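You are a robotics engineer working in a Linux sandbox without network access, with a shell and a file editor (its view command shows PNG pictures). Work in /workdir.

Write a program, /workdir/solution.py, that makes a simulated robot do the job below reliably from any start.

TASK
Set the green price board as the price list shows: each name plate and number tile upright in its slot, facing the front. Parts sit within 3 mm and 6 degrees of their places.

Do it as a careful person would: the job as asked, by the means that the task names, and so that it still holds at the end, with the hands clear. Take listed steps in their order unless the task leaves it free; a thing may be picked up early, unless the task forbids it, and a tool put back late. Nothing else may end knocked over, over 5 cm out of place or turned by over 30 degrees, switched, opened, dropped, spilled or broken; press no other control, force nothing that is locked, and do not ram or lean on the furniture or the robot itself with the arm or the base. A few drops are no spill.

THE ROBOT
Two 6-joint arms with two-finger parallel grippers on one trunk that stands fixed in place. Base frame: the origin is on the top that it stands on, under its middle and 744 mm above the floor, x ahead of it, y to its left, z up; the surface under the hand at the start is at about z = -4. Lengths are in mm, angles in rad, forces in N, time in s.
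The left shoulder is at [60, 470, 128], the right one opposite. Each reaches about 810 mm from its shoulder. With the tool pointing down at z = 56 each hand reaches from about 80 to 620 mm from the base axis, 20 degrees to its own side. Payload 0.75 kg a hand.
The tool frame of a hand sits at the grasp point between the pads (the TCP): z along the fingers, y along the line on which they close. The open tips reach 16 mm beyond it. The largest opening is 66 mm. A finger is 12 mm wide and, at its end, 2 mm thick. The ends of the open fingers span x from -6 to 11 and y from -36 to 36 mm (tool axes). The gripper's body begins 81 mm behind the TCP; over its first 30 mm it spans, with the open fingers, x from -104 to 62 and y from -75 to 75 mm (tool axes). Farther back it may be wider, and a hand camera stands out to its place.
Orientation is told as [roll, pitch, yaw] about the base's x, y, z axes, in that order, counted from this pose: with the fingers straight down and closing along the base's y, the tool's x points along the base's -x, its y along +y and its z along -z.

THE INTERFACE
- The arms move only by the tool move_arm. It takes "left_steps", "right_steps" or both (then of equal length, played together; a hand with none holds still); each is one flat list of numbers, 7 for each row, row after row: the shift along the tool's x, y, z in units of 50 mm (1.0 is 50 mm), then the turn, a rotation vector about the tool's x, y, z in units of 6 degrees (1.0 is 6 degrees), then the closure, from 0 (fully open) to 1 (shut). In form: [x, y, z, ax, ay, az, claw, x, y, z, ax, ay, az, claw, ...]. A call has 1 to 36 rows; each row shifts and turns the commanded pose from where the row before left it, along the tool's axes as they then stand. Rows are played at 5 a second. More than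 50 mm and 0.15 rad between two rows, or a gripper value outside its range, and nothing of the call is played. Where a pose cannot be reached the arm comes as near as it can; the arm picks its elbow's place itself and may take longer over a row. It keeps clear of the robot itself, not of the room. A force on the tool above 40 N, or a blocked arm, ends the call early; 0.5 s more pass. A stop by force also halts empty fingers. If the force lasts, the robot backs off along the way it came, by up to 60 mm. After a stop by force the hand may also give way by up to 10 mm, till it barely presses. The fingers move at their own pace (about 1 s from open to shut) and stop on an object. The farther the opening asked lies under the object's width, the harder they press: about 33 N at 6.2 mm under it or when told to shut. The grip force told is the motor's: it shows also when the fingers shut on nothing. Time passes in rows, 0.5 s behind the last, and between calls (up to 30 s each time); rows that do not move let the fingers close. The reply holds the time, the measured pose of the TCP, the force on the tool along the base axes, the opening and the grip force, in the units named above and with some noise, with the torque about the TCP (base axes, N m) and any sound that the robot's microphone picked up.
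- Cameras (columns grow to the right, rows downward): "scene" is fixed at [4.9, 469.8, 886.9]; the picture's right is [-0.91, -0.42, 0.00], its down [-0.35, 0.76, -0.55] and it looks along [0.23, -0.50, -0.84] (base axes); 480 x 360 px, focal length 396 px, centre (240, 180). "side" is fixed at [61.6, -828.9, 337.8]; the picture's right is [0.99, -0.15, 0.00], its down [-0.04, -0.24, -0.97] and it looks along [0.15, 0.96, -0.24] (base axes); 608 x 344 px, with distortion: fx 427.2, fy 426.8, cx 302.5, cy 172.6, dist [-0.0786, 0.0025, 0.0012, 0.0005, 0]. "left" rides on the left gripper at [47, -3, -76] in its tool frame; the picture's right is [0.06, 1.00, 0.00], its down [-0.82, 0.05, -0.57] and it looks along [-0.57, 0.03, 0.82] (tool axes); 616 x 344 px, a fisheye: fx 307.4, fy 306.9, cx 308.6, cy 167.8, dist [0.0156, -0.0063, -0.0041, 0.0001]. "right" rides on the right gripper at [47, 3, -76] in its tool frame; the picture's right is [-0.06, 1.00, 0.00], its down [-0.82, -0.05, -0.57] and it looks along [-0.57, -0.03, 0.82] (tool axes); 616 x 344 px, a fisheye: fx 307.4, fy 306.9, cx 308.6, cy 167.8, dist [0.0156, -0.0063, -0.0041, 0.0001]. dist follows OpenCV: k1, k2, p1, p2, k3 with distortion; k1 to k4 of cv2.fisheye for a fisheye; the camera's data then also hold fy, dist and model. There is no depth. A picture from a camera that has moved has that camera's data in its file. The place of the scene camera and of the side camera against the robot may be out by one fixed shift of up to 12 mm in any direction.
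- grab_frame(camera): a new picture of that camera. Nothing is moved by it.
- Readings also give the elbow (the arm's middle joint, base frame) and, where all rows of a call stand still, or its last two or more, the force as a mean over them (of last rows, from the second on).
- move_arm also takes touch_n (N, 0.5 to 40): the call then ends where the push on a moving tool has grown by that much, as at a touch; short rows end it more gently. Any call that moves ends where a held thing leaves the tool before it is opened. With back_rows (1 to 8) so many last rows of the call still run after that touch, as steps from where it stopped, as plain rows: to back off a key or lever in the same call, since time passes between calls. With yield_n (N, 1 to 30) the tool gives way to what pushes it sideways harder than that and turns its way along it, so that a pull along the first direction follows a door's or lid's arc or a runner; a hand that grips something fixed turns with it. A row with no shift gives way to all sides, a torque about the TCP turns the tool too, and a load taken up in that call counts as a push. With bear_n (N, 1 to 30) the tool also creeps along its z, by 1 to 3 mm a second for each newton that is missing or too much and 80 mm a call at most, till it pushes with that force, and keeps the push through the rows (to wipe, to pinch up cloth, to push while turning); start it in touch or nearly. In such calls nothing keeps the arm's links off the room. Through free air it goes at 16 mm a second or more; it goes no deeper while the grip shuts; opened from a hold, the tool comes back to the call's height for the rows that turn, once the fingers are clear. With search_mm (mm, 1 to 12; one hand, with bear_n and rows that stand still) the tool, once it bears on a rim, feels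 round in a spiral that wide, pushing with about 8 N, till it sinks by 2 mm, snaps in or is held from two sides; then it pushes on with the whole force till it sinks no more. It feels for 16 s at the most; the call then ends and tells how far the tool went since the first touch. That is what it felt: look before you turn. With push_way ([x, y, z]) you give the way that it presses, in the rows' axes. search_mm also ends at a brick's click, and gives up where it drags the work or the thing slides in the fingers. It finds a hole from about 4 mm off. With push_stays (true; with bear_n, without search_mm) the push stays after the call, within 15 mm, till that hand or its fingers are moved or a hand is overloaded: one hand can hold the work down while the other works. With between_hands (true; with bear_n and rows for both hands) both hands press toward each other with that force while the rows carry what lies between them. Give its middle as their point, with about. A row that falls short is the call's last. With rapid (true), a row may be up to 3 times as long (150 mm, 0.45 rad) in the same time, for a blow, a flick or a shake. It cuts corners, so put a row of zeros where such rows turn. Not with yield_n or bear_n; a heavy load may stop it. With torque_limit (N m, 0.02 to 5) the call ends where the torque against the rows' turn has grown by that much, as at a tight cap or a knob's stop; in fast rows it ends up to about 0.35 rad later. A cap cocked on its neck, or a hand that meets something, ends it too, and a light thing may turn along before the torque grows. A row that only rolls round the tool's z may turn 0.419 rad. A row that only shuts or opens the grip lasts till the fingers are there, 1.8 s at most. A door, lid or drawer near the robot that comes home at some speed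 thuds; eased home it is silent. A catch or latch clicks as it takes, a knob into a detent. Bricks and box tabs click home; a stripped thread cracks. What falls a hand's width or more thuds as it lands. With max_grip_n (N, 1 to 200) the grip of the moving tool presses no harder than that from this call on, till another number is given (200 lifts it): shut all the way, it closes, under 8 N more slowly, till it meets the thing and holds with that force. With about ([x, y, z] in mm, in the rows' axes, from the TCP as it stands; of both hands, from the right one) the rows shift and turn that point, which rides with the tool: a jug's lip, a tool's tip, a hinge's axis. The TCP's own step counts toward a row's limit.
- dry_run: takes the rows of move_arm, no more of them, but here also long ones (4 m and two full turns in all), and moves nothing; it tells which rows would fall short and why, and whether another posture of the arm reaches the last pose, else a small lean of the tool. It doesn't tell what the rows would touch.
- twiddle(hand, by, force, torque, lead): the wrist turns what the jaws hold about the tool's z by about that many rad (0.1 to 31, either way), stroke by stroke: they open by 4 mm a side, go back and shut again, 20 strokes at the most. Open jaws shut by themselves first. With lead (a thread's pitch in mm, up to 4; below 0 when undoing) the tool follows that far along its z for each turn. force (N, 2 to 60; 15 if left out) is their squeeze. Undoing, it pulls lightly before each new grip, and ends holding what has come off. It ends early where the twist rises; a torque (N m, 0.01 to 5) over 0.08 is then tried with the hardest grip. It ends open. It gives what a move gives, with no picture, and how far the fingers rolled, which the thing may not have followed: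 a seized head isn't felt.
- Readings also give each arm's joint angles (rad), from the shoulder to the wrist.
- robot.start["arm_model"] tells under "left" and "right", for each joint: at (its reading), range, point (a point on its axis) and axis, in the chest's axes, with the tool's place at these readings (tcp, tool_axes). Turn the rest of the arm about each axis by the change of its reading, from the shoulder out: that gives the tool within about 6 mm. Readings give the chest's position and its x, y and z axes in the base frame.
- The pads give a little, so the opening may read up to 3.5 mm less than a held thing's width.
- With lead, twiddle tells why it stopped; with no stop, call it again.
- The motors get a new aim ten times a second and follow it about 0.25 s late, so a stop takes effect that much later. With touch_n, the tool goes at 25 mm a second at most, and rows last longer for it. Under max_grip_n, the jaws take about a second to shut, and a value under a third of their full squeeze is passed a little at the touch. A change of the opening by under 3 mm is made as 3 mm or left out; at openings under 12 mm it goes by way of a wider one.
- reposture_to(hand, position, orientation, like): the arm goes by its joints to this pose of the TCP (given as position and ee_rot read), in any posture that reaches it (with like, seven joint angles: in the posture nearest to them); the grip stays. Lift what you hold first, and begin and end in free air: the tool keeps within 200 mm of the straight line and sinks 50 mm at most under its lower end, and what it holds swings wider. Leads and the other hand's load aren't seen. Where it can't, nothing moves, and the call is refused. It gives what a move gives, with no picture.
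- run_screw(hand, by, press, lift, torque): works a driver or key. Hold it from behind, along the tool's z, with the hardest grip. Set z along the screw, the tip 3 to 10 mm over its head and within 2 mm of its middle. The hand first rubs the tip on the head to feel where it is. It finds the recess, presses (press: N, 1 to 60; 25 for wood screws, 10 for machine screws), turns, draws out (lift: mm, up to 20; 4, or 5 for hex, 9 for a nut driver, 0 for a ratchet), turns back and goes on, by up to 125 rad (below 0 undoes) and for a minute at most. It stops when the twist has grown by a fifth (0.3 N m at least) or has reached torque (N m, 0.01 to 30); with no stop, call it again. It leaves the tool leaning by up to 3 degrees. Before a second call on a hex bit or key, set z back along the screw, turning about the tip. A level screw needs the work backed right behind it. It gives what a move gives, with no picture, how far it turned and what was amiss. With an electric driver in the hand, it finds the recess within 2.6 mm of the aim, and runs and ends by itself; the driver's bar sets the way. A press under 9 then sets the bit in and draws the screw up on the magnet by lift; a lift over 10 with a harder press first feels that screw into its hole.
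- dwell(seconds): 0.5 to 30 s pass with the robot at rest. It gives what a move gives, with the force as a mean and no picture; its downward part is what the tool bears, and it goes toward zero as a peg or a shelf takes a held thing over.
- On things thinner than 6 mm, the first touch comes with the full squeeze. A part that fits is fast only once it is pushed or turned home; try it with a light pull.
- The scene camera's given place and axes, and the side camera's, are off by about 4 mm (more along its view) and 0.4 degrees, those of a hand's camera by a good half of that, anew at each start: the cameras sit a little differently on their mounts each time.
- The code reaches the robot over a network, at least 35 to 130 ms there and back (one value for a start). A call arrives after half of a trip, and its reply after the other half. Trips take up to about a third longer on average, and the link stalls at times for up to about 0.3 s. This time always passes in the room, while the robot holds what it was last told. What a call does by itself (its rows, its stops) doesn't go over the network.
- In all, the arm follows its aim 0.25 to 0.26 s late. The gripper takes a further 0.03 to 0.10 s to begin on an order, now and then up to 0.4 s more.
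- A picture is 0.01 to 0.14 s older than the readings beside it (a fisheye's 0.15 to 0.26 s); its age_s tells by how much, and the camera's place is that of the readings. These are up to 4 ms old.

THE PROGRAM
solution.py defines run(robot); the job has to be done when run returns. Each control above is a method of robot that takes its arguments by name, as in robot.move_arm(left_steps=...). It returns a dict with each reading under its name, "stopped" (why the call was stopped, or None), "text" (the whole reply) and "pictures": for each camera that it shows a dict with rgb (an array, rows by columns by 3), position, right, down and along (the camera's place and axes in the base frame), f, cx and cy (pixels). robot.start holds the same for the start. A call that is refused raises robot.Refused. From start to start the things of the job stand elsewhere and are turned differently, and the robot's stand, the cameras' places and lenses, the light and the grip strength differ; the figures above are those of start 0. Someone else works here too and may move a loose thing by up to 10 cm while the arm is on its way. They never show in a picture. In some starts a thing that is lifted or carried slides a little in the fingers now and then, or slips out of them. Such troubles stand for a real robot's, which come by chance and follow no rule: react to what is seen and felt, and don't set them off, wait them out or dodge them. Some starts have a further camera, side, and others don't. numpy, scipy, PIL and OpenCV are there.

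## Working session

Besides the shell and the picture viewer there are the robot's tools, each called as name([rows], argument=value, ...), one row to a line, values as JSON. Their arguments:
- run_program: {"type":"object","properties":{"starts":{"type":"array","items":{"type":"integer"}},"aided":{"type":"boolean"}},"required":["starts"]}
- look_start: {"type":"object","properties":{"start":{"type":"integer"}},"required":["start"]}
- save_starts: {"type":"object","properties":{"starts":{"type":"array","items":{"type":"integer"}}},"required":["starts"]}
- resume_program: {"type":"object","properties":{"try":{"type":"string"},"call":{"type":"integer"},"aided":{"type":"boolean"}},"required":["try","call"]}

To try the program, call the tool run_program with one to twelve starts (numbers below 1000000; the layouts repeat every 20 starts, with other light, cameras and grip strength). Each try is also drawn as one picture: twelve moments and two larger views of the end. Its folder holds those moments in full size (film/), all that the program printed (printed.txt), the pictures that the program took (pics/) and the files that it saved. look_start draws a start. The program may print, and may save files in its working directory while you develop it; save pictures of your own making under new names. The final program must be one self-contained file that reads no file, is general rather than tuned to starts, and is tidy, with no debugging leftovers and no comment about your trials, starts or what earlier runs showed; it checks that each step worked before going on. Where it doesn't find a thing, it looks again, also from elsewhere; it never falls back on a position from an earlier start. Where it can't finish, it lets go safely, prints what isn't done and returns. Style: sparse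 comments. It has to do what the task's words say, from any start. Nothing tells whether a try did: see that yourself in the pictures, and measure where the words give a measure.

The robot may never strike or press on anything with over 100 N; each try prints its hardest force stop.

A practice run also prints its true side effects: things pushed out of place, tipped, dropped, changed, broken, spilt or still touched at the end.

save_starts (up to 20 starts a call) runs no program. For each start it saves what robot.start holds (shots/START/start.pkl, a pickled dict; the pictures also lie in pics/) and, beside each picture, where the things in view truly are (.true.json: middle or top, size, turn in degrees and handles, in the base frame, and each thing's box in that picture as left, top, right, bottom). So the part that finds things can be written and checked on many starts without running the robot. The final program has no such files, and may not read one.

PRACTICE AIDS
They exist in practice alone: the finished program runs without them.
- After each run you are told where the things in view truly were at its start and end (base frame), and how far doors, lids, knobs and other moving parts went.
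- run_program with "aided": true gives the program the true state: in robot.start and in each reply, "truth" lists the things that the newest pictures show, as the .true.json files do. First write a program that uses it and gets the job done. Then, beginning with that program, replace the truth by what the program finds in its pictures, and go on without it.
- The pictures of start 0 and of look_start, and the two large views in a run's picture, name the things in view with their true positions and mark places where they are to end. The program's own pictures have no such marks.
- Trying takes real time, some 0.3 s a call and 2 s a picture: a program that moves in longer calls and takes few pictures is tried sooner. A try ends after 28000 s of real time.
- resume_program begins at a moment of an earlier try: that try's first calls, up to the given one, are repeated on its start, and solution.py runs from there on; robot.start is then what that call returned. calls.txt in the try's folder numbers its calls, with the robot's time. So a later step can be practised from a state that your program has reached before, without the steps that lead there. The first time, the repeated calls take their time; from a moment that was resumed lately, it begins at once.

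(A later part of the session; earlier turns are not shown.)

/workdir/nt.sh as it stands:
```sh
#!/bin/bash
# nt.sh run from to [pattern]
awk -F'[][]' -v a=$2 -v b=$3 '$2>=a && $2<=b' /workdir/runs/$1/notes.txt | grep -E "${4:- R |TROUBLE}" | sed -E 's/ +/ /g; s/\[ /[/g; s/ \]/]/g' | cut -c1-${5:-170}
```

```bash
cd /workdir && cat pv.py rs.py; ./nt.sh 023_start50 250 292 "." 150 | head -70; cat src/6_stray.py
```

```text
from rp import *
ims=[]
for a in sys.argv[1:]:
    if not a.isdigit(): L=load(a);P=pics(L);continue
    i=min(P,key=lambda j:abs(j-int(a)));im=cv2.imread(L[i][2]['file']);cv2.putText(im,str(i),(2,14),0,.5,(0,255,255));ims.append(im)
mont(ims,3,'/workdir/v/m.png',.8)
"""rs.py RUN CALL WIDTH [n]: replay locate+picks on the last n pictures up to CALL"""
from loc import *
L=load(sys.argv[1]);i=int(sys.argv[2]);wd=float(sys.argv[3]);ii=[j for j in pics(L) if j<=i][-int((sys.argv[4:] or [4])[0]):]
w,T=traces(L,ii);spot=np.mean([t.camera[:3,3] for t in T],0);P,s=locate(w,T,Part(wd),spot,1000 if len(ii)>8 else 130);print(s,(P@MIDDLE)[:3,3],P[2,:3])
r=R();r.start=L[0][2];job=Job(r);w,arms=state(L,ii[-1]);job.world=w;job.arms=list(arms.values())
re=Rescue(job,Part(wd),w.board.slots[4 if wd>50 else 6]);re.part.clues[:]=0;rel=Relief(w);t0=time.time();pk=re.picks(P,rel);print(len(pk),time.time()-t0)
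for a,poses,gap,grip,span,up in pk[:4]: print(a.side,gap,span,up,apply(grip,PAD),poses[1][:3,2])
[250] glide left to [334.2 339.1 221.5] miss [-0.6 -0.7 0.2] F[-0.2 0.1 -2.3] o20.0
[250] R DROP 0.32125492569371616
[251] glide left to [433.7 402.5 165.6] miss [-1. 0.4 -0.7] F[0.4 -0.7 1.9] o65.9
[252] track left price board q0.94 s90 [312.2 40.6 -91.4] z-0.2
[252] track left plate holder q0.84 s414 [336.3 349.7 -64.1] z-0.3
[253] glide left to [313.5 439.6 165.6] miss [-1. -0.4 -1.6] F[3.4 -1. 0.2] o65.9
[254] track left price board q0.93 s63 [309.8 39.4 -92.4] z-0.3
[254] track left plate holder q0.64 s306 [336.1 349.5 -64.1] z-0.3
[255] glide left to [276.3 319.4 165.6] miss [1.1 -0.5 1.2] F[-1.9 1.3 -0.8] o65.9
[256] track left price board q0.97 s239 [311.2 41.1 -91.8] z-0.1
[256] track left plate holder q0.62 s415 [336.1 349.6 -64.1] z-0.3
[257] glide left to [396.6 282.2 165.6] miss [0.6 -0.6 0.7] F[-2.9 1.6 -0.6] o65.9
[258] track left price board q0.98 s207 [311.6 41.3 -91.4] z-0.3
[258] track left plate holder q0.62 s314 [335.7 349.7 -64.2] z-0.4
[258] R locate 1.3 [361.4 328. 59.4] tilt 135 yaw -64 up[-0. 0.7 -0.7] true kiwi name pl [-9.4 -8. -14.4] tilt 54 yaw -65.0
[258] way_round R [1.8 0.1 -0.7 -0.1] False
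[258] picks R 139 left span 6.0 upright False pad [-57. 0. 44.] z [-0.6 -0.3 -0.7] gap 17.0
[259] dry_run ['every row is in reach: ']
[261] glide left to [427.7 290.7 101.4] miss [-1.5 0.7 -0.5] F[1.6 -1.5 1.9] o65.9
[262] track left price board q0.73 s205 [311.7 41.1 -91.4] z-0.4
[262] track left tile holder q0.68 s35 [370.2 -304.7 -87.5] z-0.4
[262] track left plate holder q0.67 s87 [335.7 350.1 -64.] z-0.5
[263] glide left to [405.3 281.3 76.5] miss [-1. -0.4 -0.4] F[5.3 -1. 0.4] o17.0
[265] settle [-0. 0.4 -0.2]
[283] creep R miss [-0.9 0.3 0.1] F[1.3 -1.4 2.1]
[284] seize R left o5.1 False pad [-59. 0. 44.7] F[1.8 -0.3 11.3]
[285] glide left to [382.1 268.8 112.2] miss [1.1 -0.2 0.5] F[0.3 0.5 -3.3] o4.9
[286] glide left to [330.2 -2.3 247.3] miss [0.3 -0.9 0.6] F[-1.2 1.5 0.5] o4.9
[287] glide right to [358.6 -171.4 358.7] miss [-1.2 1.1 0.] F[-3.9 -1.7 -0.5] o65.9
[288] glide right to [358.6 -61.4 358.7] miss [-0.6 -0.1 0.6] F[-4.2 -2.6 -1.6] o65.9
[289] sight R off [-0. -0. 0. -0. 0. 0.] [319.4 0.9 309.4] tilt 96 yaw -148 up[1. -0.2 -0.1] true kiwi name pl [-0.4 -19.9 -3.4] tilt 85 yaw 30.0
[290] glide right to [312.1 -92.1 353.4] miss [-1.1 0.8 4.4] F[3.5 2. 1.7] o22.1
[291] glide right to [313.4 -22.5 345.9] miss [0.5 -0.3 0.3] F[-2.1 -3.6 -1.2] o22.1
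[291] settle [0.5 -0.3 0.3]
[292] seize R right o4.9 True pad [40.8 0. 34.7] F[-1. -2.7 -0.5]
# ---------------------------------------------------------------- fallen parts

MIDDLE = shift(z=TALL / 2)
# The pale foot of the robot's mast and the grey bases of its arms.
FEET = Solid([(-55, 55, -55, 55, -8, 62, WHITE)] + [(-60, 60 + half, y - half, y + half, -8, top, GREY)
                                                    for y in (-470, 470) for half, top in ((102, 2), (65, 160))], 50)


class Relief:
    """The height of the known things over the table, by the millimetre."""

    def __init__(self, world):
        self.map = np.full((1300, 1000), world.level, np.float32)
        for thing in world.things:
            solid = thing.solid()
            for k in np.argsort(solid.high[:, 2]):
                top = solid.high[k, 2] - (solid.material[k] == HOLE) * thing.slots[0].depth
                self.paint(world.pose(thing), *np.c_[solid.low[k], solid.high[k]][:2], top)
        for y in range(-100, 54, 2):
            self.paint(world.pose(world.sheet), (-213, 213), (y, 105), 1.73 * (y + 102))
        for y in (-470, 470):
            self.paint(shift(y=y), (-200, 160), (-100, 100), 3)
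        for x, y, radius in ((60, -470, 65), (0, 0, 56), (60, 470, 65)):
            cv2.circle(self.map, (x, y + 650), radius, 160, -1)
        self.core = cv2.erode(self.map, np.ones((3, 3)))
        self.wider = [cv2.dilate(self.map, cv2.getStructuringElement(cv2.MORPH_ELLIPSE, (k, k))) for k in (1, 5, 9)]

    def paint(self, pose, x, y, top):
        outline = apply(shift(y=650) @ pose, corners(x, y, [top]))
        cv2.fillConvexPoly(self.map, np.rint(outline[[0, 1, 3, 2], :2]).astype(np.int32), outline[0, 2])

    @staticmethod
    def above(heights, points):
        x, y = np.clip(np.rint(points[..., :2] + [0, 650]), 0, [999, 1299]).astype(int).T
        return points[..., 2] - heights[y, x].T

    def room(self, poses, opening):
        """From 0 if the hand would touch something at these poses, to 3 if it has some millimetres to spare."""
        points = np.vstack([apply(pose, hand_shell(opening)) for pose in poses])
        return sum(self.above(heights, points).min() > -1 for heights in self.wider)


class Trace:
    """For each pixel of a shot, the odds that it shows a dim, half lit or bright white that isn't accounted for."""

    # Warmth, redness and brightness of each shade, in units of their scatter.
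    USUAL = np.array([(14.2, -0.1, 0), (14.2, -0.1, 0), (8, -7.5, -5.2), (1.2, -6.3, -1.3), (1, -7.5, -6.7),
                      (1, -7.5, -6.7), (9.5, 0.1, -4), (3.5, 0.3, -1.9), (8, 0.2, -2.1), (5.2, 0.1, 1.3)])

    def __init__(self, world, arm, shot):
        self.shot, self.camera = shot, world.camera(arm)
        warm, yellow, light = tints(shot)
        colour = np.dstack([(warm + yellow) / 0.04, (warm - 0.7 * yellow) / 0.06, light / 0.25])
        uv = np.dstack(np.indices(light.shape)[::-1])[::2, ::2] + 0.5
        solids = world.around(self.camera) + [(FEET, inv(self.camera))]
        far, shade = np.array([first_hits(solids, shot.rays(row)) for row in uv]).transpose(1, 0, 2)
        shot.far, shade = (np.kron(v, np.ones((2, 2))).astype(np.float32) for v in (np.minimum(far, 2000), shade))
        usual = self.USUAL[shade.astype(int)]
        strange = colour - np.clip(colour, cv2.erode(usual, np.ones((5, 5))), cv2.dilate(usual, np.ones((5, 5))))
        strange = np.linalg.norm(strange, axis=2) * (colour[..., 1] > -2.5) * (light > -1.5)
        unlike = np.linalg.norm(colour[:, :, None] - np.linspace(*self.USUAL[-2:], 3), axis=3)
        spots, on_table = ground(shot, self.camera, uv.reshape(-1, 2), world.level)
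        on_table = (on_table & (abs(spots) < [680, 510]).all(1)).reshape(far.shape)
        usable = np.kron(on_table, np.ones((2, 2), np.uint8)) * (shot.room > 2)
        easel = inv(self.camera) @ world.pose(world.sheet)
        sides = [shot.hull(easel @ turn("z", way) @ SHEET, (-220, 220, -6, 6, -5, 315)) for way in (0, np.pi)]
        cv2.fillConvexPoly(usable, cv2.convexHull(np.vstack(sides)), 0)
        self.odds = ((np.clip(strange, 1.3, 4)[..., None] - np.clip(unlike, 1.3, 4)) * usable[..., None]).astype(np.float32)

    def at(self, points):
        seen = apply(inv(self.camera), points).astype(np.float32)
        uv = self.shot.project(seen)
        shown = np.linalg.norm(seen, axis=-1) < self.shot.sample(self.shot.far, uv) + 2
        return self.shot.sample(self.odds, uv) * shown[..., None]

    def cover(self, middles, turns, size, pitch, rigour):
        """The odds summed over the area that a box shows, for each of its poses."""
        eye, total = np.einsum("ni,nij->nj", self.camera[:3, 3] - middles, turns), 0
        for axis in range(3):
            counts = np.where(np.arange(3) == axis, 1, np.ceil(size / pitch + 0.5))
            grid = corners(*((np.arange(n) + 0.5) / n - 0.5 for n in counts)) * size
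            normal = turns[:, :, axis] * np.sign(eye[:, axis:axis + 1])
            odds = self.at(grid @ turns.transpose(0, 2, 1) + (middles + normal * size[axis] / 2)[:, None])
            odds = np.maximum(odds, rigour * odds).mean(1)
            mix = np.maximum(0, 1 - abs(2 * np.clip(1.2 * normal[:, 2:], 0, 1) - np.arange(3)))
            facing = np.maximum(0, abs(eye[:, axis]) - size[axis] / 2) / np.linalg.norm(eye, axis=1)
            total += (odds * mix).sum(1) * facing * size.prod() / size[axis]
        return total


def locate(world, traces, part, spot, scatter):
    """The pose of a part that lies somewhere, but for half turns about its axes, and how clearly it shows."""
    size, relief = np.array([part.width, THICK, TALL]), Relief(world)
    body = corners(np.linspace(-0.5, 0.5, 9), [-0.5, 0.5], np.linspace(-0.5, 0.5, 9)) * size

    def likely(points):
        return 1 / np.hypot(1, np.linalg.norm(points[..., :2] - spot[:2], axis=-1) / scatter)

    def score(middles, turns, stride):
        room = relief.above(relief.core, body @ turns.transpose(0, 2, 1) + middles[:, None])
        cover = sum(trace.cover(middles, turns, size, 2.5 + 1.5 * stride, min(1, 1 / stride)) for trace in traces)
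        return (cover * likely(middles) / (part.width * TALL) + np.clip(room + 1 + stride, -10, 0).mean(1) / (1 + stride)
                - 0.02 * np.maximum(room.min(1) - 1, 0))

    points = RANDOM.random((600, 600, 3)) ** [1, 1, 1.6] * [800, 1100, 150] + [0, -550, world.level + 3]
    odds = sum(trace.at(points).max(2) for trace in traces) * likely(points) * (abs(relief.above(relief.core, points) - 30) < 30)
    middles = points.reshape(-1, 3)[np.argsort(-odds.ravel())[(300 * RANDOM.random(15000) ** 2).astype(int)]]
    # Parts tend to come to rest square to the things.
    angles = RANDOM.integers(4, size=middles.shape) * np.pi / 2 + RANDOM.standard_cauchy(middles.shape) * [0.02, 0.1, 0.15]
    angles[:, 2] += RANDOM.choice([world.state[world.cells[thing][2]] for thing in world.things], len(angles))
    turns = Rotation.from_euler("yxz", angles).as_matrix()
    middles += (turns @ (RANDOM.uniform(-0.5, 0.5, middles.shape) * size)[..., None])[..., 0]
    for k, slot in enumerate(world.vacancies(part)):
        middles[k], turns[k] = apply(world.seat(slot), MIDDLE[:3, 3]), world.seat(slot)[:3, :3]
    scores = score(middles, turns, 6)
    for count, stride in zip(np.geomspace(120, 2, 40).astype(int), np.geomspace(6, 0.3, 40)):
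        best = np.repeat(np.argsort(-scores)[:count], 40)
        steps = RANDOM.normal(0, stride, (len(best), 6)) * (RANDOM.random((len(best), 6)) < 0.5)
        steps[::40] = 0
        middles = middles[best] + (turns[best] @ steps[:, :3, None])[..., 0]
        turns = turns[best] @ Rotation.from_rotvec(steps[:, 3:] / [25, part.width / 2, part.width / 2]).as_matrix()
        scores = score(middles, turns, stride)
        best = scores.reshape(count, 40).argmax(1) + 40 * np.arange(count)
        middles, turns, scores = middles[best], turns[best], scores[best]
    return frame(turns[scores.argmax()], middles[scores.argmax()]) @ inv(MIDDLE), scores.max()
```

```bash
cd /workdir && python3 pv.py 023_start50 252 254 256 258 262 289 && ls runs/023_start50 runs/023_start50/film | head -30
```

```text
runs/023_start50:
calls.txt
film
film.png
log.pkl
notes.txt
pics
printed.txt
solution.py

runs/023_start50/film:
00_0s.png
01_25s.png
02_61s.png
03_90s.png
04_119s.png
05_170s.png
06_235s.png
07_295s.png
08_366s.png
09_457s.png
10_565s.png
11_698s.png
```

View /workdir/v/m.png

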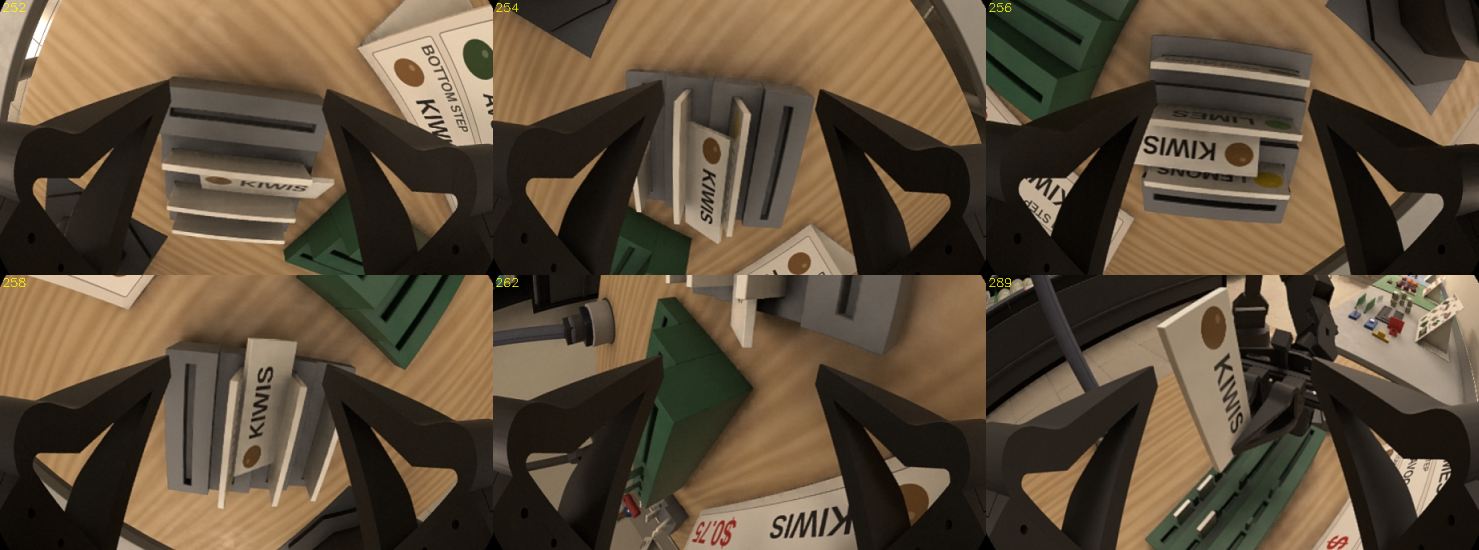

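```bash
cd /workdir && cat src/3_world.py src/4_arm.py
```

```text
# ---------------------------------------------------------------- what is where

class Part:
    """A name plate or a number tile."""

    def __init__(self, width):
        self.width = width
        self.face = self.spot = None
        self.fumbled = False
        # What speaks for it being the way round that it is taken to be, and for each half turn from that.
        self.clues = np.array([1.0, 0, 0, 0])
        self.box = np.array([-width / 2, width / 2, -THICK / 2, THICK / 2, 0, TALL, WHITE])
        self.solid, self.corners = Solid([self.box], 1.0), corners(*self.box[:6].reshape(3, 2))

    def certain(self):
        return self.clues[0] > self.clues[1:].max() + 0.3


class Slot:
    def __init__(self, thing, x, y, rim, depth, width, part=None):
        self.thing, self.depth, self.width, self.part = thing, depth, width, part
        self.seat = shift(x, y, rim - depth)

    def vacant(self):
        return not any(other.part and (abs(other.seat - self.seat)[:2, 3] < [(other.width + self.width) / 2, 1]).all()
                       for other in self.thing.slots + self.thing.rests)

    def box(self):
        x, y, z = self.seat[:3, 3]
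        half = self.width / 2 + 1
        box = self.part.box if self.part else (-half, half, -4.1, 4.1, self.depth, self.depth + 0.01, HOLE)
        return box + np.array([x, x, y, y, z, z, 0])


class Thing:
    """Something that stands on the table."""

    def __init__(self, name):
        self.name, self.body, self.slots, self.rests = name, [], [], []
        self.found = self.doubted = False
        self.shape = None, None

    def solid(self):
        slots = self.slots + [rest for rest in self.rests if rest.part]
        boxes = np.array(self.body + [slot.box() for slot in slots], float)
        if not np.array_equal(boxes, self.shape[0]):
            self.shape = boxes, Solid(boxes)
        return self.shape[1]


def make_board():
    board = Thing("price board")
    for y, rim in ((-50, 26), (0, 58), (50, 90)):
        board.body.append((-162, 162, y - 25, y + 25, 0, rim, GREEN))
        board.body += [(x - half, x + half, y - 2.5, y + 2.5, rim, rim + 30, GREEN) for x, half in ((-4, 9), (58, 5.5))]
        board.slots += [Slot(board, x, y, rim, 14, PLATE if x < 0 else TILE) for x in (-86, 30, 86, 128)]
        # An empty name slot can hold a tile that passes from one arm to the other.
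        board.rests += [Slot(board, x, y, rim, 14, TILE) for x in (-122, -50)]
    return board


def make_holder(name, length, rows, columns, width):
    holder = Thing(name)
    for row in range(rows):
        y, rim = 46 * (row - (rows - 1) / 2), 18 + 10 * row
        holder.body.append((-length / 2, length / 2, y - 23, y + 23, 0, rim, GREY))
        holder.slots += [Slot(holder, 46 * (k - (columns - 1) / 2), y, rim, 11, width, Part(width))
                         for k in range(columns)]
    return holder


class World:
    """A Kalman filter over the things' places and the errors of both arms' readings."""

    # Per arm: joint offsets, sag per N m, pose of the base, pose of the camera, passing error of the hand.
    OFFSET, SAG, BASE, MOUNT, DRIFT = (slice(k, k + 6) for k in range(0, 30, 6))
    PLAY = np.array([0.8, 0.8, 0.8, 0.005, 0.005, 0.004])
    ARM_DOUBT = np.r_[[0.02, 0.02, 0.035, 0.04, 0.04, 0.04], [0, 0.003, 0.008, 0.02, 0.02, 0],
                      [1.5] * 3, [0.004] * 3, [0.3] * 3, [0.002] * 3, PLAY]

    def __init__(self):
        self.board, self.sheet = make_board(), Thing("price list")
        self.paper = Solid([(-210, 210, 0, 1, 6, 307, WHITE)], 50)
        self.tiles = make_holder("tile holder", 194, 3, 4, TILE)
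        self.plates = make_holder("plate holder", 156, 4, 1, PLATE)
        self.things = [self.board, self.tiles, self.plates]
        self.slots = [slot for thing in self.things for slot in thing.slots + thing.rests]
        self.cells = {"left": np.arange(30), "right": np.arange(30, 60), "table": np.array([60])}
        self.state = np.r_[np.zeros(60), -4.0]
        self.doubt = np.diag(np.r_[self.ARM_DOUBT, self.ARM_DOUBT, 4.0] ** 2)

    @property
    def level(self):
        return self.state[self.cells["table"][0]]

    def put(self, thing, place):
        """Takes place (x, y, yaw) as a loose guess for the thing."""
        if thing not in self.cells:
            self.cells[thing] = len(self.state) + np.arange(3)
            self.state, self.doubt = np.pad(self.state, (0, 3)), np.pad(self.doubt, (0, 3))
        cells = self.cells[thing]
        self.state[cells] = place
        self.doubt[cells] = self.doubt[:, cells] = 0
        self.loosen(thing, 60, 20)
        thing.found = True

    def loosen(self, thing, mm, degrees):
        cells = self.cells[thing]
        self.doubt[cells, cells] += np.array([mm, mm, degrees * DEG]) ** 2

    def pose(self, thing, state=None):
        state = self.state if state is None else state
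        x, y, yaw = state[self.cells[thing]]
        return shift(x, y, state[self.cells["table"][0]]) @ turn("z", yaw)

    def seat(self, slot):
        return self.pose(slot.thing) @ slot.seat

    def vacancies(self, part):
        return [slot for slot in self.slots if slot.width == part.width and slot.vacant()]

    def tool(self, arm, q, state=None):
        """Where the hand truly is when its joints read q."""
        errors = (self.state if state is None else state)[self.cells[arm.side]]
        base = shift(*arm.chain.shoulder)
        hand = arm.chain.forward(q + errors[self.OFFSET] + errors[self.SAG] * arm.chain.load(q))
        return base @ twist(errors[self.BASE]) @ inv(base) @ hand @ twist(errors[self.DRIFT])

    def mount(self, arm, state=None):
        return arm.mount @ twist((self.state if state is None else state)[self.cells[arm.side][self.MOUNT]])

    def camera(self, arm, state=None):
        return self.tool(arm, arm.q, state) @ self.mount(arm, state)

    def joints(self, arm, pose):
        """The readings at which the hand truly is at pose, and their distance from the limits."""
        errors = self.state[self.cells[arm.side]]
        base = shift(*arm.chain.shoulder)
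        true = arm.chain.inverse(base @ inv(base @ twist(errors[self.BASE])) @ pose @ inv(twist(errors[self.DRIFT])))
        q = true - errors[self.OFFSET]
        q = q - errors[self.SAG] * arm.chain.load(q - errors[self.SAG] * arm.chain.load(q))
        return q, min(arm.chain.leeway(q), true[2] - arm.chain.limits[2, 0])

    def drift(self, arm, travel):
        """The passing error of a hand changes as its joints move."""
        cells = self.cells[arm.side][self.DRIFT]
        kept = np.exp(-0.04 - travel / 0.4)
        self.state[cells] *= kept
        self.doubt[cells] *= kept
        self.doubt[:, cells] *= kept
        self.doubt[cells, cells] += (1 - kept ** 2) * self.PLAY ** 2

    def expect(self, arm, thing, state=None):
        """The thing's pose in the arm's camera, and its derivative by the state."""
        state = self.state if state is None else state
        view = inv(self.camera(arm, state)) @ self.pose(thing, state)
        jac = np.zeros((6, len(state)))
        for cell in np.r_[self.cells[arm.side], self.cells[thing], self.cells["table"]]:
            near = state.copy()
            near[cell] += 1e-5
            change = inv(self.camera(arm, near)) @ self.pose(thing, near) @ inv(view)
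            jac[:, cell] = change[[0, 1, 2, 2, 0, 1], [3, 3, 3, 1, 2, 0]] * 1e5
        return view, jac

    def absorb(self, arm, thing, fit):
        state = self.state
        for _ in range(3):
            view, jac = self.expect(arm, thing, state)
            gain = self.doubt @ jac.T @ fit.info @ np.linalg.inv(np.eye(6) + jac @ self.doubt @ jac.T @ fit.info)
            state = self.state + gain @ (untwist(fit.view @ inv(view)) + jac @ (state - self.state))
        doubt = self.doubt - gain @ jac @ self.doubt
        self.state, self.doubt = state, (doubt + doubt.T) / 2

    def headroom(self, points, margin):
        """How far the points could sink before one comes upon a thing, widened by the margin."""
        if self.sheet.found:
            x, y = apply(inv(self.pose(self.sheet)), points).T[:2]
            tops = np.clip(1.73 * (y + 105 + margin), 0, 266) * (abs(x) < 215 + margin) * (y < 100 + margin)
        else:
            tops = 266.0 * (points[:, 0] > 440)
        for thing in self.things:
            if not thing.found:
                tops = np.maximum(tops, 130)
                continue
            low, high = thing.solid().low, thing.solid().high
            spots = apply(inv(self.pose(thing)), points)[:, None, :2]
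            over = ((spots > low[:, :2] - margin) & (spots < high[:, :2] + margin)).all(2)
            tops = np.maximum(tops, (over * high[:, 2]).max(1))
        return (points[:, 2] - self.level - tops).min()

    def around(self, pose, but=None):
        """The other solids, with their poses as seen from pose."""
        others = [(t.solid(), inv(pose) @ self.pose(t)) for t in self.things if t.found and t is not but]
        if self.sheet.found:
            others.append((self.paper, inv(pose) @ self.pose(self.sheet) @ SHEET))
        return others

    def track(self, arm, shot, thing):
        """Fits the thing where it should be. Where it should show well and doesn't, it counts as lost."""
        self.loosen(thing, 0.15, 0.05)
        view, jac = self.expect(arm, thing)
        doubt = 2 * jac @ self.doubt @ jac.T
        others = self.around(self.pose(thing), thing)
        fit = Fit(shot, thing.solid(), view, doubt, others)
        if fit.quality < 0.78:
            wider = Fit(shot, thing.solid(), view, doubt + spread(view, (4, 4, 0), np.array([0, 0, 2])), others)
            if wider.quality > max(fit.quality + 0.12, 0.75):
                fit = wider
                self.loosen(thing, 4, 2)
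        if fit.quality < 0.62 or fit.support < 25:
            thing.found = fit.quality > 0.45 or fit.edges.weight.sum() < 120
            return None
        self.absorb(arm, thing, fit)
        return fit

    def free(self, arm, shot, but):
        """The pixels that show neither the fingers nor another known thing."""
        free = (shot.room > 2).astype(np.float32)
        for thing in self.things:
            if thing.found and thing is not but:
                for box in np.dstack([thing.solid().low, thing.solid().high]).reshape(-1, 6):
                    cv2.fillPoly(free, [shot.hull(inv(self.camera(arm)) @ self.pose(thing), box)], 0)
        return free

    def discover(self, arm, shot, thing):
        """Seeks the thing anywhere in the shot."""
        camera, fits = self.camera(arm), []
        cells = self.cells[arm.side][self.OFFSET]
        unsure = np.sqrt(self.doubt[cells[4], cells[4]]) / DEG
        for x, y, yaw in rough_places(shot, self.free(arm, shot, thing), camera, thing.solid(), self.level):
            stand = shift(x, y, self.level) @ turn("z", yaw)
            doubt = spread(inv(camera) @ stand, (14, 14, 3 + 4 * unsure), np.array([0.5 + unsure, 0.5 + unsure, 7]))
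            fit = Fit(shot, thing.solid(), inv(camera) @ stand, doubt, self.around(stand, thing))
            if fit.quality > 0.72 and fit.support > 120:
                fits.append(fit)
        if not fits:
            return None
        fit = max(fits, key=lambda f: f.support * f.quality ** 3)
        stand = camera @ fit.view
        self.put(thing, (stand[0, 3], stand[1, 3], np.arctan2(stand[1, 0], stand[0, 0])))
        self.absorb(arm, thing, fit)
        return fit

    def discover_sheet(self, arm, shot):
        place = find_sheet(shot, self.free(arm, shot, None), self.camera(arm), self.level)
        if place is not None:
            self.put(self.sheet, place)
        return place is not None


# ---------------------------------------------------------------- the arms

WIDE, NARROW = 66.0, 22.0
PAD, TIP = np.array([4.0, 0.0, 10.0]), np.array([4.0, 0.0, 15.0])
DOWN = frame(np.diag([-1.0, 1.0, -1.0]))
FRICTION = np.array([0.002, 0.01, 0.006, 0.0025, 0.0035, 0.003])
BODY = np.vstack([corners(np.linspace(-104, 62, 12), np.linspace(-75, 75, 11), [-81]),
                  corners([35, 65], [-20, 0, 20], [-66]), (0, 0, -200)])


def hand_points(opening):
    fingers = np.linspace(FINGER[:-1], FINGER[1:], 4).reshape(-1, 3) + [0, opening / 2, 0]
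    return np.vstack([fingers, fingers * [1, -1, 1], BODY])


class Arm:
    """One arm with its camera. Its moves make up for the play of the joints."""

    def __init__(self, robot, side, world):
        self.robot, self.side, self.world = robot, side, world
        self.outward = 1 if side == "left" else -1
        self.chain = Chain(robot.start["arm_model"][side], np.array(robot.start["chest position"]))
        self.note(robot.start)
        self.aim, self.gap, self.pictured = self.reading, WIDE, self.q
        self.mount = inv(self.reading) @ Shot(robot.start["pictures"][side]).told_pose
        self.part = self.hold = self.upright = self.blank = None
        self.bias = np.array([0, 0.011, 0, 0, 0, 0])

    def note(self, reply):
        turned = Rotation.from_euler("xyz", reply[f"{self.side}_ee_rot"]).as_matrix()
        self.reading = frame(turned, reply[f"{self.side}_position"]) @ DOWN
        self.q = self.chain.inverse(self.reading)
        self.opening, self.reply = reply[f"{self.side}_opening"], reply

    def align(self):
        """Makes the commanded pose, from which all rows count, a known one."""
        told = {key: list(self.reply[f"{self.side}_{key}"]) for key in ("position", "ee_rot", "joint angles")}
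        self.aim = self.reading
        with contextlib.suppress(self.robot.Refused):
            self.note(self.robot.reposture_to(hand=self.side, position=told["position"],
                                              orientation=told["ee_rot"], like=told["joint angles"]))

    def pose(self):
        return self.world.tool(self, self.q)

    def rows(self, poses):
        rows, last = [], self.aim
        for pose in poses:
            step = untwist(inv(last) @ pose)
            n = 1 + int(max(np.linalg.norm(step[:3]) / 48, np.linalg.norm(step[3:]) / 0.145))
            for k in range(n):
                part = untwist(inv(twist(step * k / n)) @ twist(step * (k + 1) / n))
                rows.append([*(part[:3] / 50), *(part[3:] / DEG / 6), 1 - self.gap / WIDE])
            last = pose
        return np.array(rows)

    def play(self, poses):
        rows = self.rows(poses)
        self.aim = poses[-1]
        for k in range(0, len(rows), 36):
            reply = self.robot.move_arm(**{f"{self.side}_steps": rows[k:k + 36].ravel().tolist()})
            self.note(reply)
            fault = reply["stopped"] or next((key for key in reply if "out of reach" in key), None)
            if fault:
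                self.aim = self.reading
            if self.part and (self.opening < 2 or "left the" in str(fault)):
                self.part.spot, self.part = self.pose()[:3, 3], None
                raise Trouble("it slipped from the fingers")
            if fault:
                raise Trouble(f"{self.side} arm: {fault}")

    def reaches(self, poses):
        stops = [self.q] + [self.world.joints(self, pose)[0] for pose in poses]
        path = [self.aim] + [self.chain.forward(q) for a, b in zip(stops, stops[1:])
                             for q in np.linspace(a, b, 2 + int(abs(b - a).max()))[1:]]
        steps = np.array([untwist(inv(a) @ b) for a, b in zip(path, path[1:])])
        rows = np.c_[steps[:, :3] / 50, steps[:, 3:] / DEG / 6, np.zeros(len(steps))]
        return not any("fall short" in key for key in self.robot.dry_run(**{f"{self.side}_steps": rows.ravel().tolist()}))

    def set_gap(self, gap):
        self.gap = gap
        self.play([self.aim] * 2)

    def seize(self, part, goal, grip, span=THICK, upright=True):
        """Shuts the fingers on a part, with the hand about at the goal."""
        gap = self.gap
        self.set_gap(0.0)
        if not -4 < self.opening - span < 2:
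            self.set_gap(gap)
            raise Trouble("the fingers missed it")
        off = untwist(inv(self.pose()) @ goal)
        self.part, self.hold, self.upright = part, twist(off * [1, 0, 1, 0, 1, 0]) @ inv(grip), upright

    def steer(self, targets, free=True):
        """Brings the joints' readings through the targets; in free air it learns by how much they trail."""
        order, at, moved, orders = self.chain.inverse(self.aim), self.q, np.zeros(6, bool), []
        for target in targets:
            way, moves = np.sign(target - at), abs(target - at) > 0.0009
            load = self.chain.load(target) * [0, 0.001, 0, 0, 0, 0]
            order = np.where(moves, target + self.bias - 3 * load + way * (FRICTION + 1.3 * abs(load)), order)
            order = np.clip(order, self.chain.limits[:, 0] + 0.005, self.chain.limits[:, 1] - 0.005)
            orders.append(self.chain.forward(order))
            at, moved = np.where(moves, target, at), moved | moves
        self.play(orders + orders[-1:])
        if free:
            self.bias += 0.5 * moved * np.clip(at - self.q, -0.015, 0.015)

    def glide(self, poses, stride=32.0, free=True):
        """Moves through true poses, easing in and out."""
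        poses, path = [self.pose(), *poses], [self.q]
        for a, b in zip(poses, poses[1:]):
            step = untwist(inv(a) @ b)
            n = 1 + int(np.linalg.norm(step[:3]) / 10)
            path += [self.world.joints(self, a @ twist(step * (k + 1) / n))[0] for k in range(n)]
        path = np.array(path)
        places = np.array([self.chain.forward(q)[:3, 3] for q in path])
        steps = np.maximum(np.linalg.norm(np.diff(places, axis=0), axis=1), 250 * abs(np.diff(path, axis=0)).max(1))
        gone = np.r_[0, np.cumsum(steps + 1e-6)]
        marks = gone[-1] * np.sin(np.linspace(0, np.pi / 2, 3 + int(1.57 * gone[-1] / stride))[1:]) ** 2
        self.steer(np.column_stack([np.interp(marks, gone, joint) for joint in path.T]), free)

    def miss(self, goal, point=(0, 0, 0)):
        return apply(goal, point) - apply(self.pose(), point)

    def settle(self, goal, point=(0, 0, 0), within=0.9):
        for _ in range(4):
            if np.linalg.norm(self.miss(goal, point) * [1, 1, 0.3]) < within:
                break
            if np.linalg.norm(self.miss(goal, point)) > 8:
                raise Trouble("something is in the way")
            self.steer([self.world.joints(self, goal)[0]])

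    def creep(self, goal, force):
        """Goes to the goal in small steps, or only until the fingers bear on something with that force."""
        start, pushes = self.pose(), []
        step = untwist(inv(start) @ goal)
        for share in np.linspace(0, 1, 2 + int(np.linalg.norm(step[:3]) / 2))[1:]:
            self.steer([self.world.joints(self, start @ twist(share * step))[0]], free=False)
            pushes.append(-goal[:3, 2] @ self.reply[f"{self.side}_contact_force"])
            if pushes[-1] > pushes[0] + force:
                break
        return start @ twist(share * step)

    def outline(self):
        points = hand_points(max(self.gap, self.opening))
        if self.part:
            half = self.part.width / 2
            points = np.vstack([points, apply(self.hold, corners(np.linspace(-half, half, 8), [0], [-half / 4, TALL]))])
        return points

    def route(self, goal):
        """True poses from here to the goal: up, across above everything, and down."""
        start, end, points = self.pose(), self.world.joints(self, goal)[0], self.outline()
        hub = self.chain.shoulder[:2]
        nearest = min(np.linalg.norm(start[:2, 3] - hub), np.linalg.norm(goal[:2, 3] - hub), 250)
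        count = 2 + int(max(np.linalg.norm(goal[:3, 3] - start[:3, 3]) / 15, abs(end - self.q).max() / 0.08))
        across, heights = [], []
        for share in np.linspace(0, 1, count):
            pose = self.world.tool(self, self.q + share * (end - self.q))
            pose[:3, 3] = start[:3, 3] + share * (goal[:3, 3] - start[:3, 3])
            pose[:2, 3] = hub + unit(pose[:2, 3] - hub) * max(np.linalg.norm(pose[:2, 3] - hub), nearest)
            across.append(pose)
            room = self.world.headroom(apply(pose, points), 14)
            if min(share, 1 - share) * np.linalg.norm((goal - start)[:2, 3]) > 40:
                room = min(room, apply(pose, points)[:, 2].min() - self.world.level - 130)
            heights.append(pose[2, 3] + max(0.0, 20 - room))
        heights = ndimage.maximum_filter1d(heights, 3, mode="nearest")
        heights = np.minimum(np.maximum.accumulate(heights), np.maximum.accumulate(heights[::-1])[::-1])
        return [shift(z=height - pose[2, 3]) @ pose for pose, height in zip(across, heights)] + [goal]

    def travel(self, goal):
        self.glide(self.route(goal) if np.linalg.norm(untwist(inv(self.pose()) @ goal) * np.repeat([1, 100], 3)) > 50 else [goal])

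    def rise(self, by, stride=12.0):
        self.glide([shift(z=by) @ self.pose()], stride, free=False)

    def peer(self, pose):
        """A picture from the pose, with the fingers out of the way unless they hold something."""
        self.gap = 0.0 if self.part else WIDE
        self.travel(pose)
        return self.shoot()

    def station(self, x, y, z, yaw=0.0, lean=0.0):
        """A pose on the arm's own side, with the fingers down."""
        return shift(x, self.outward * y, z) @ turn("z", self.outward * yaw * DEG) @ turn("y", -lean * DEG) @ DOWN

    def park(self):
        rest = self.station(300, 520, 290, 10, -15)
        if np.linalg.norm(self.miss(rest)) > 40:
            self.travel(rest)

    def snap(self):
        return Shot(self.robot.grab_frame(camera=self.side)["pictures"][self.side])

    def calibrate(self):
        """Finds how the camera sits on the hand, from its view of the fingers."""
        shots = []
        for gap in (12.0, WIDE):
            self.set_gap(gap)
            shots.append((self.snap(), self.opening))
        self.mount, quality = fit_mount(self.mount, shots)
        self.blank = shots[-1][0]
        self.blank.hide_fingers(self.mount, self.opening)
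        return quality

    def shoot(self):
        shot = self.snap()
        shot.hide_fingers(self.mount, self.opening)
        self.world.drift(self, abs(self.q - self.pictured).sum())
        self.pictured = self.q
        if self.part:
            shot.hide([shot.hull(inv(self.world.mount(self)) @ self.hold, self.part.box + [-2, 2, -1, 1, 0, 0, 0])])
        return shot
```

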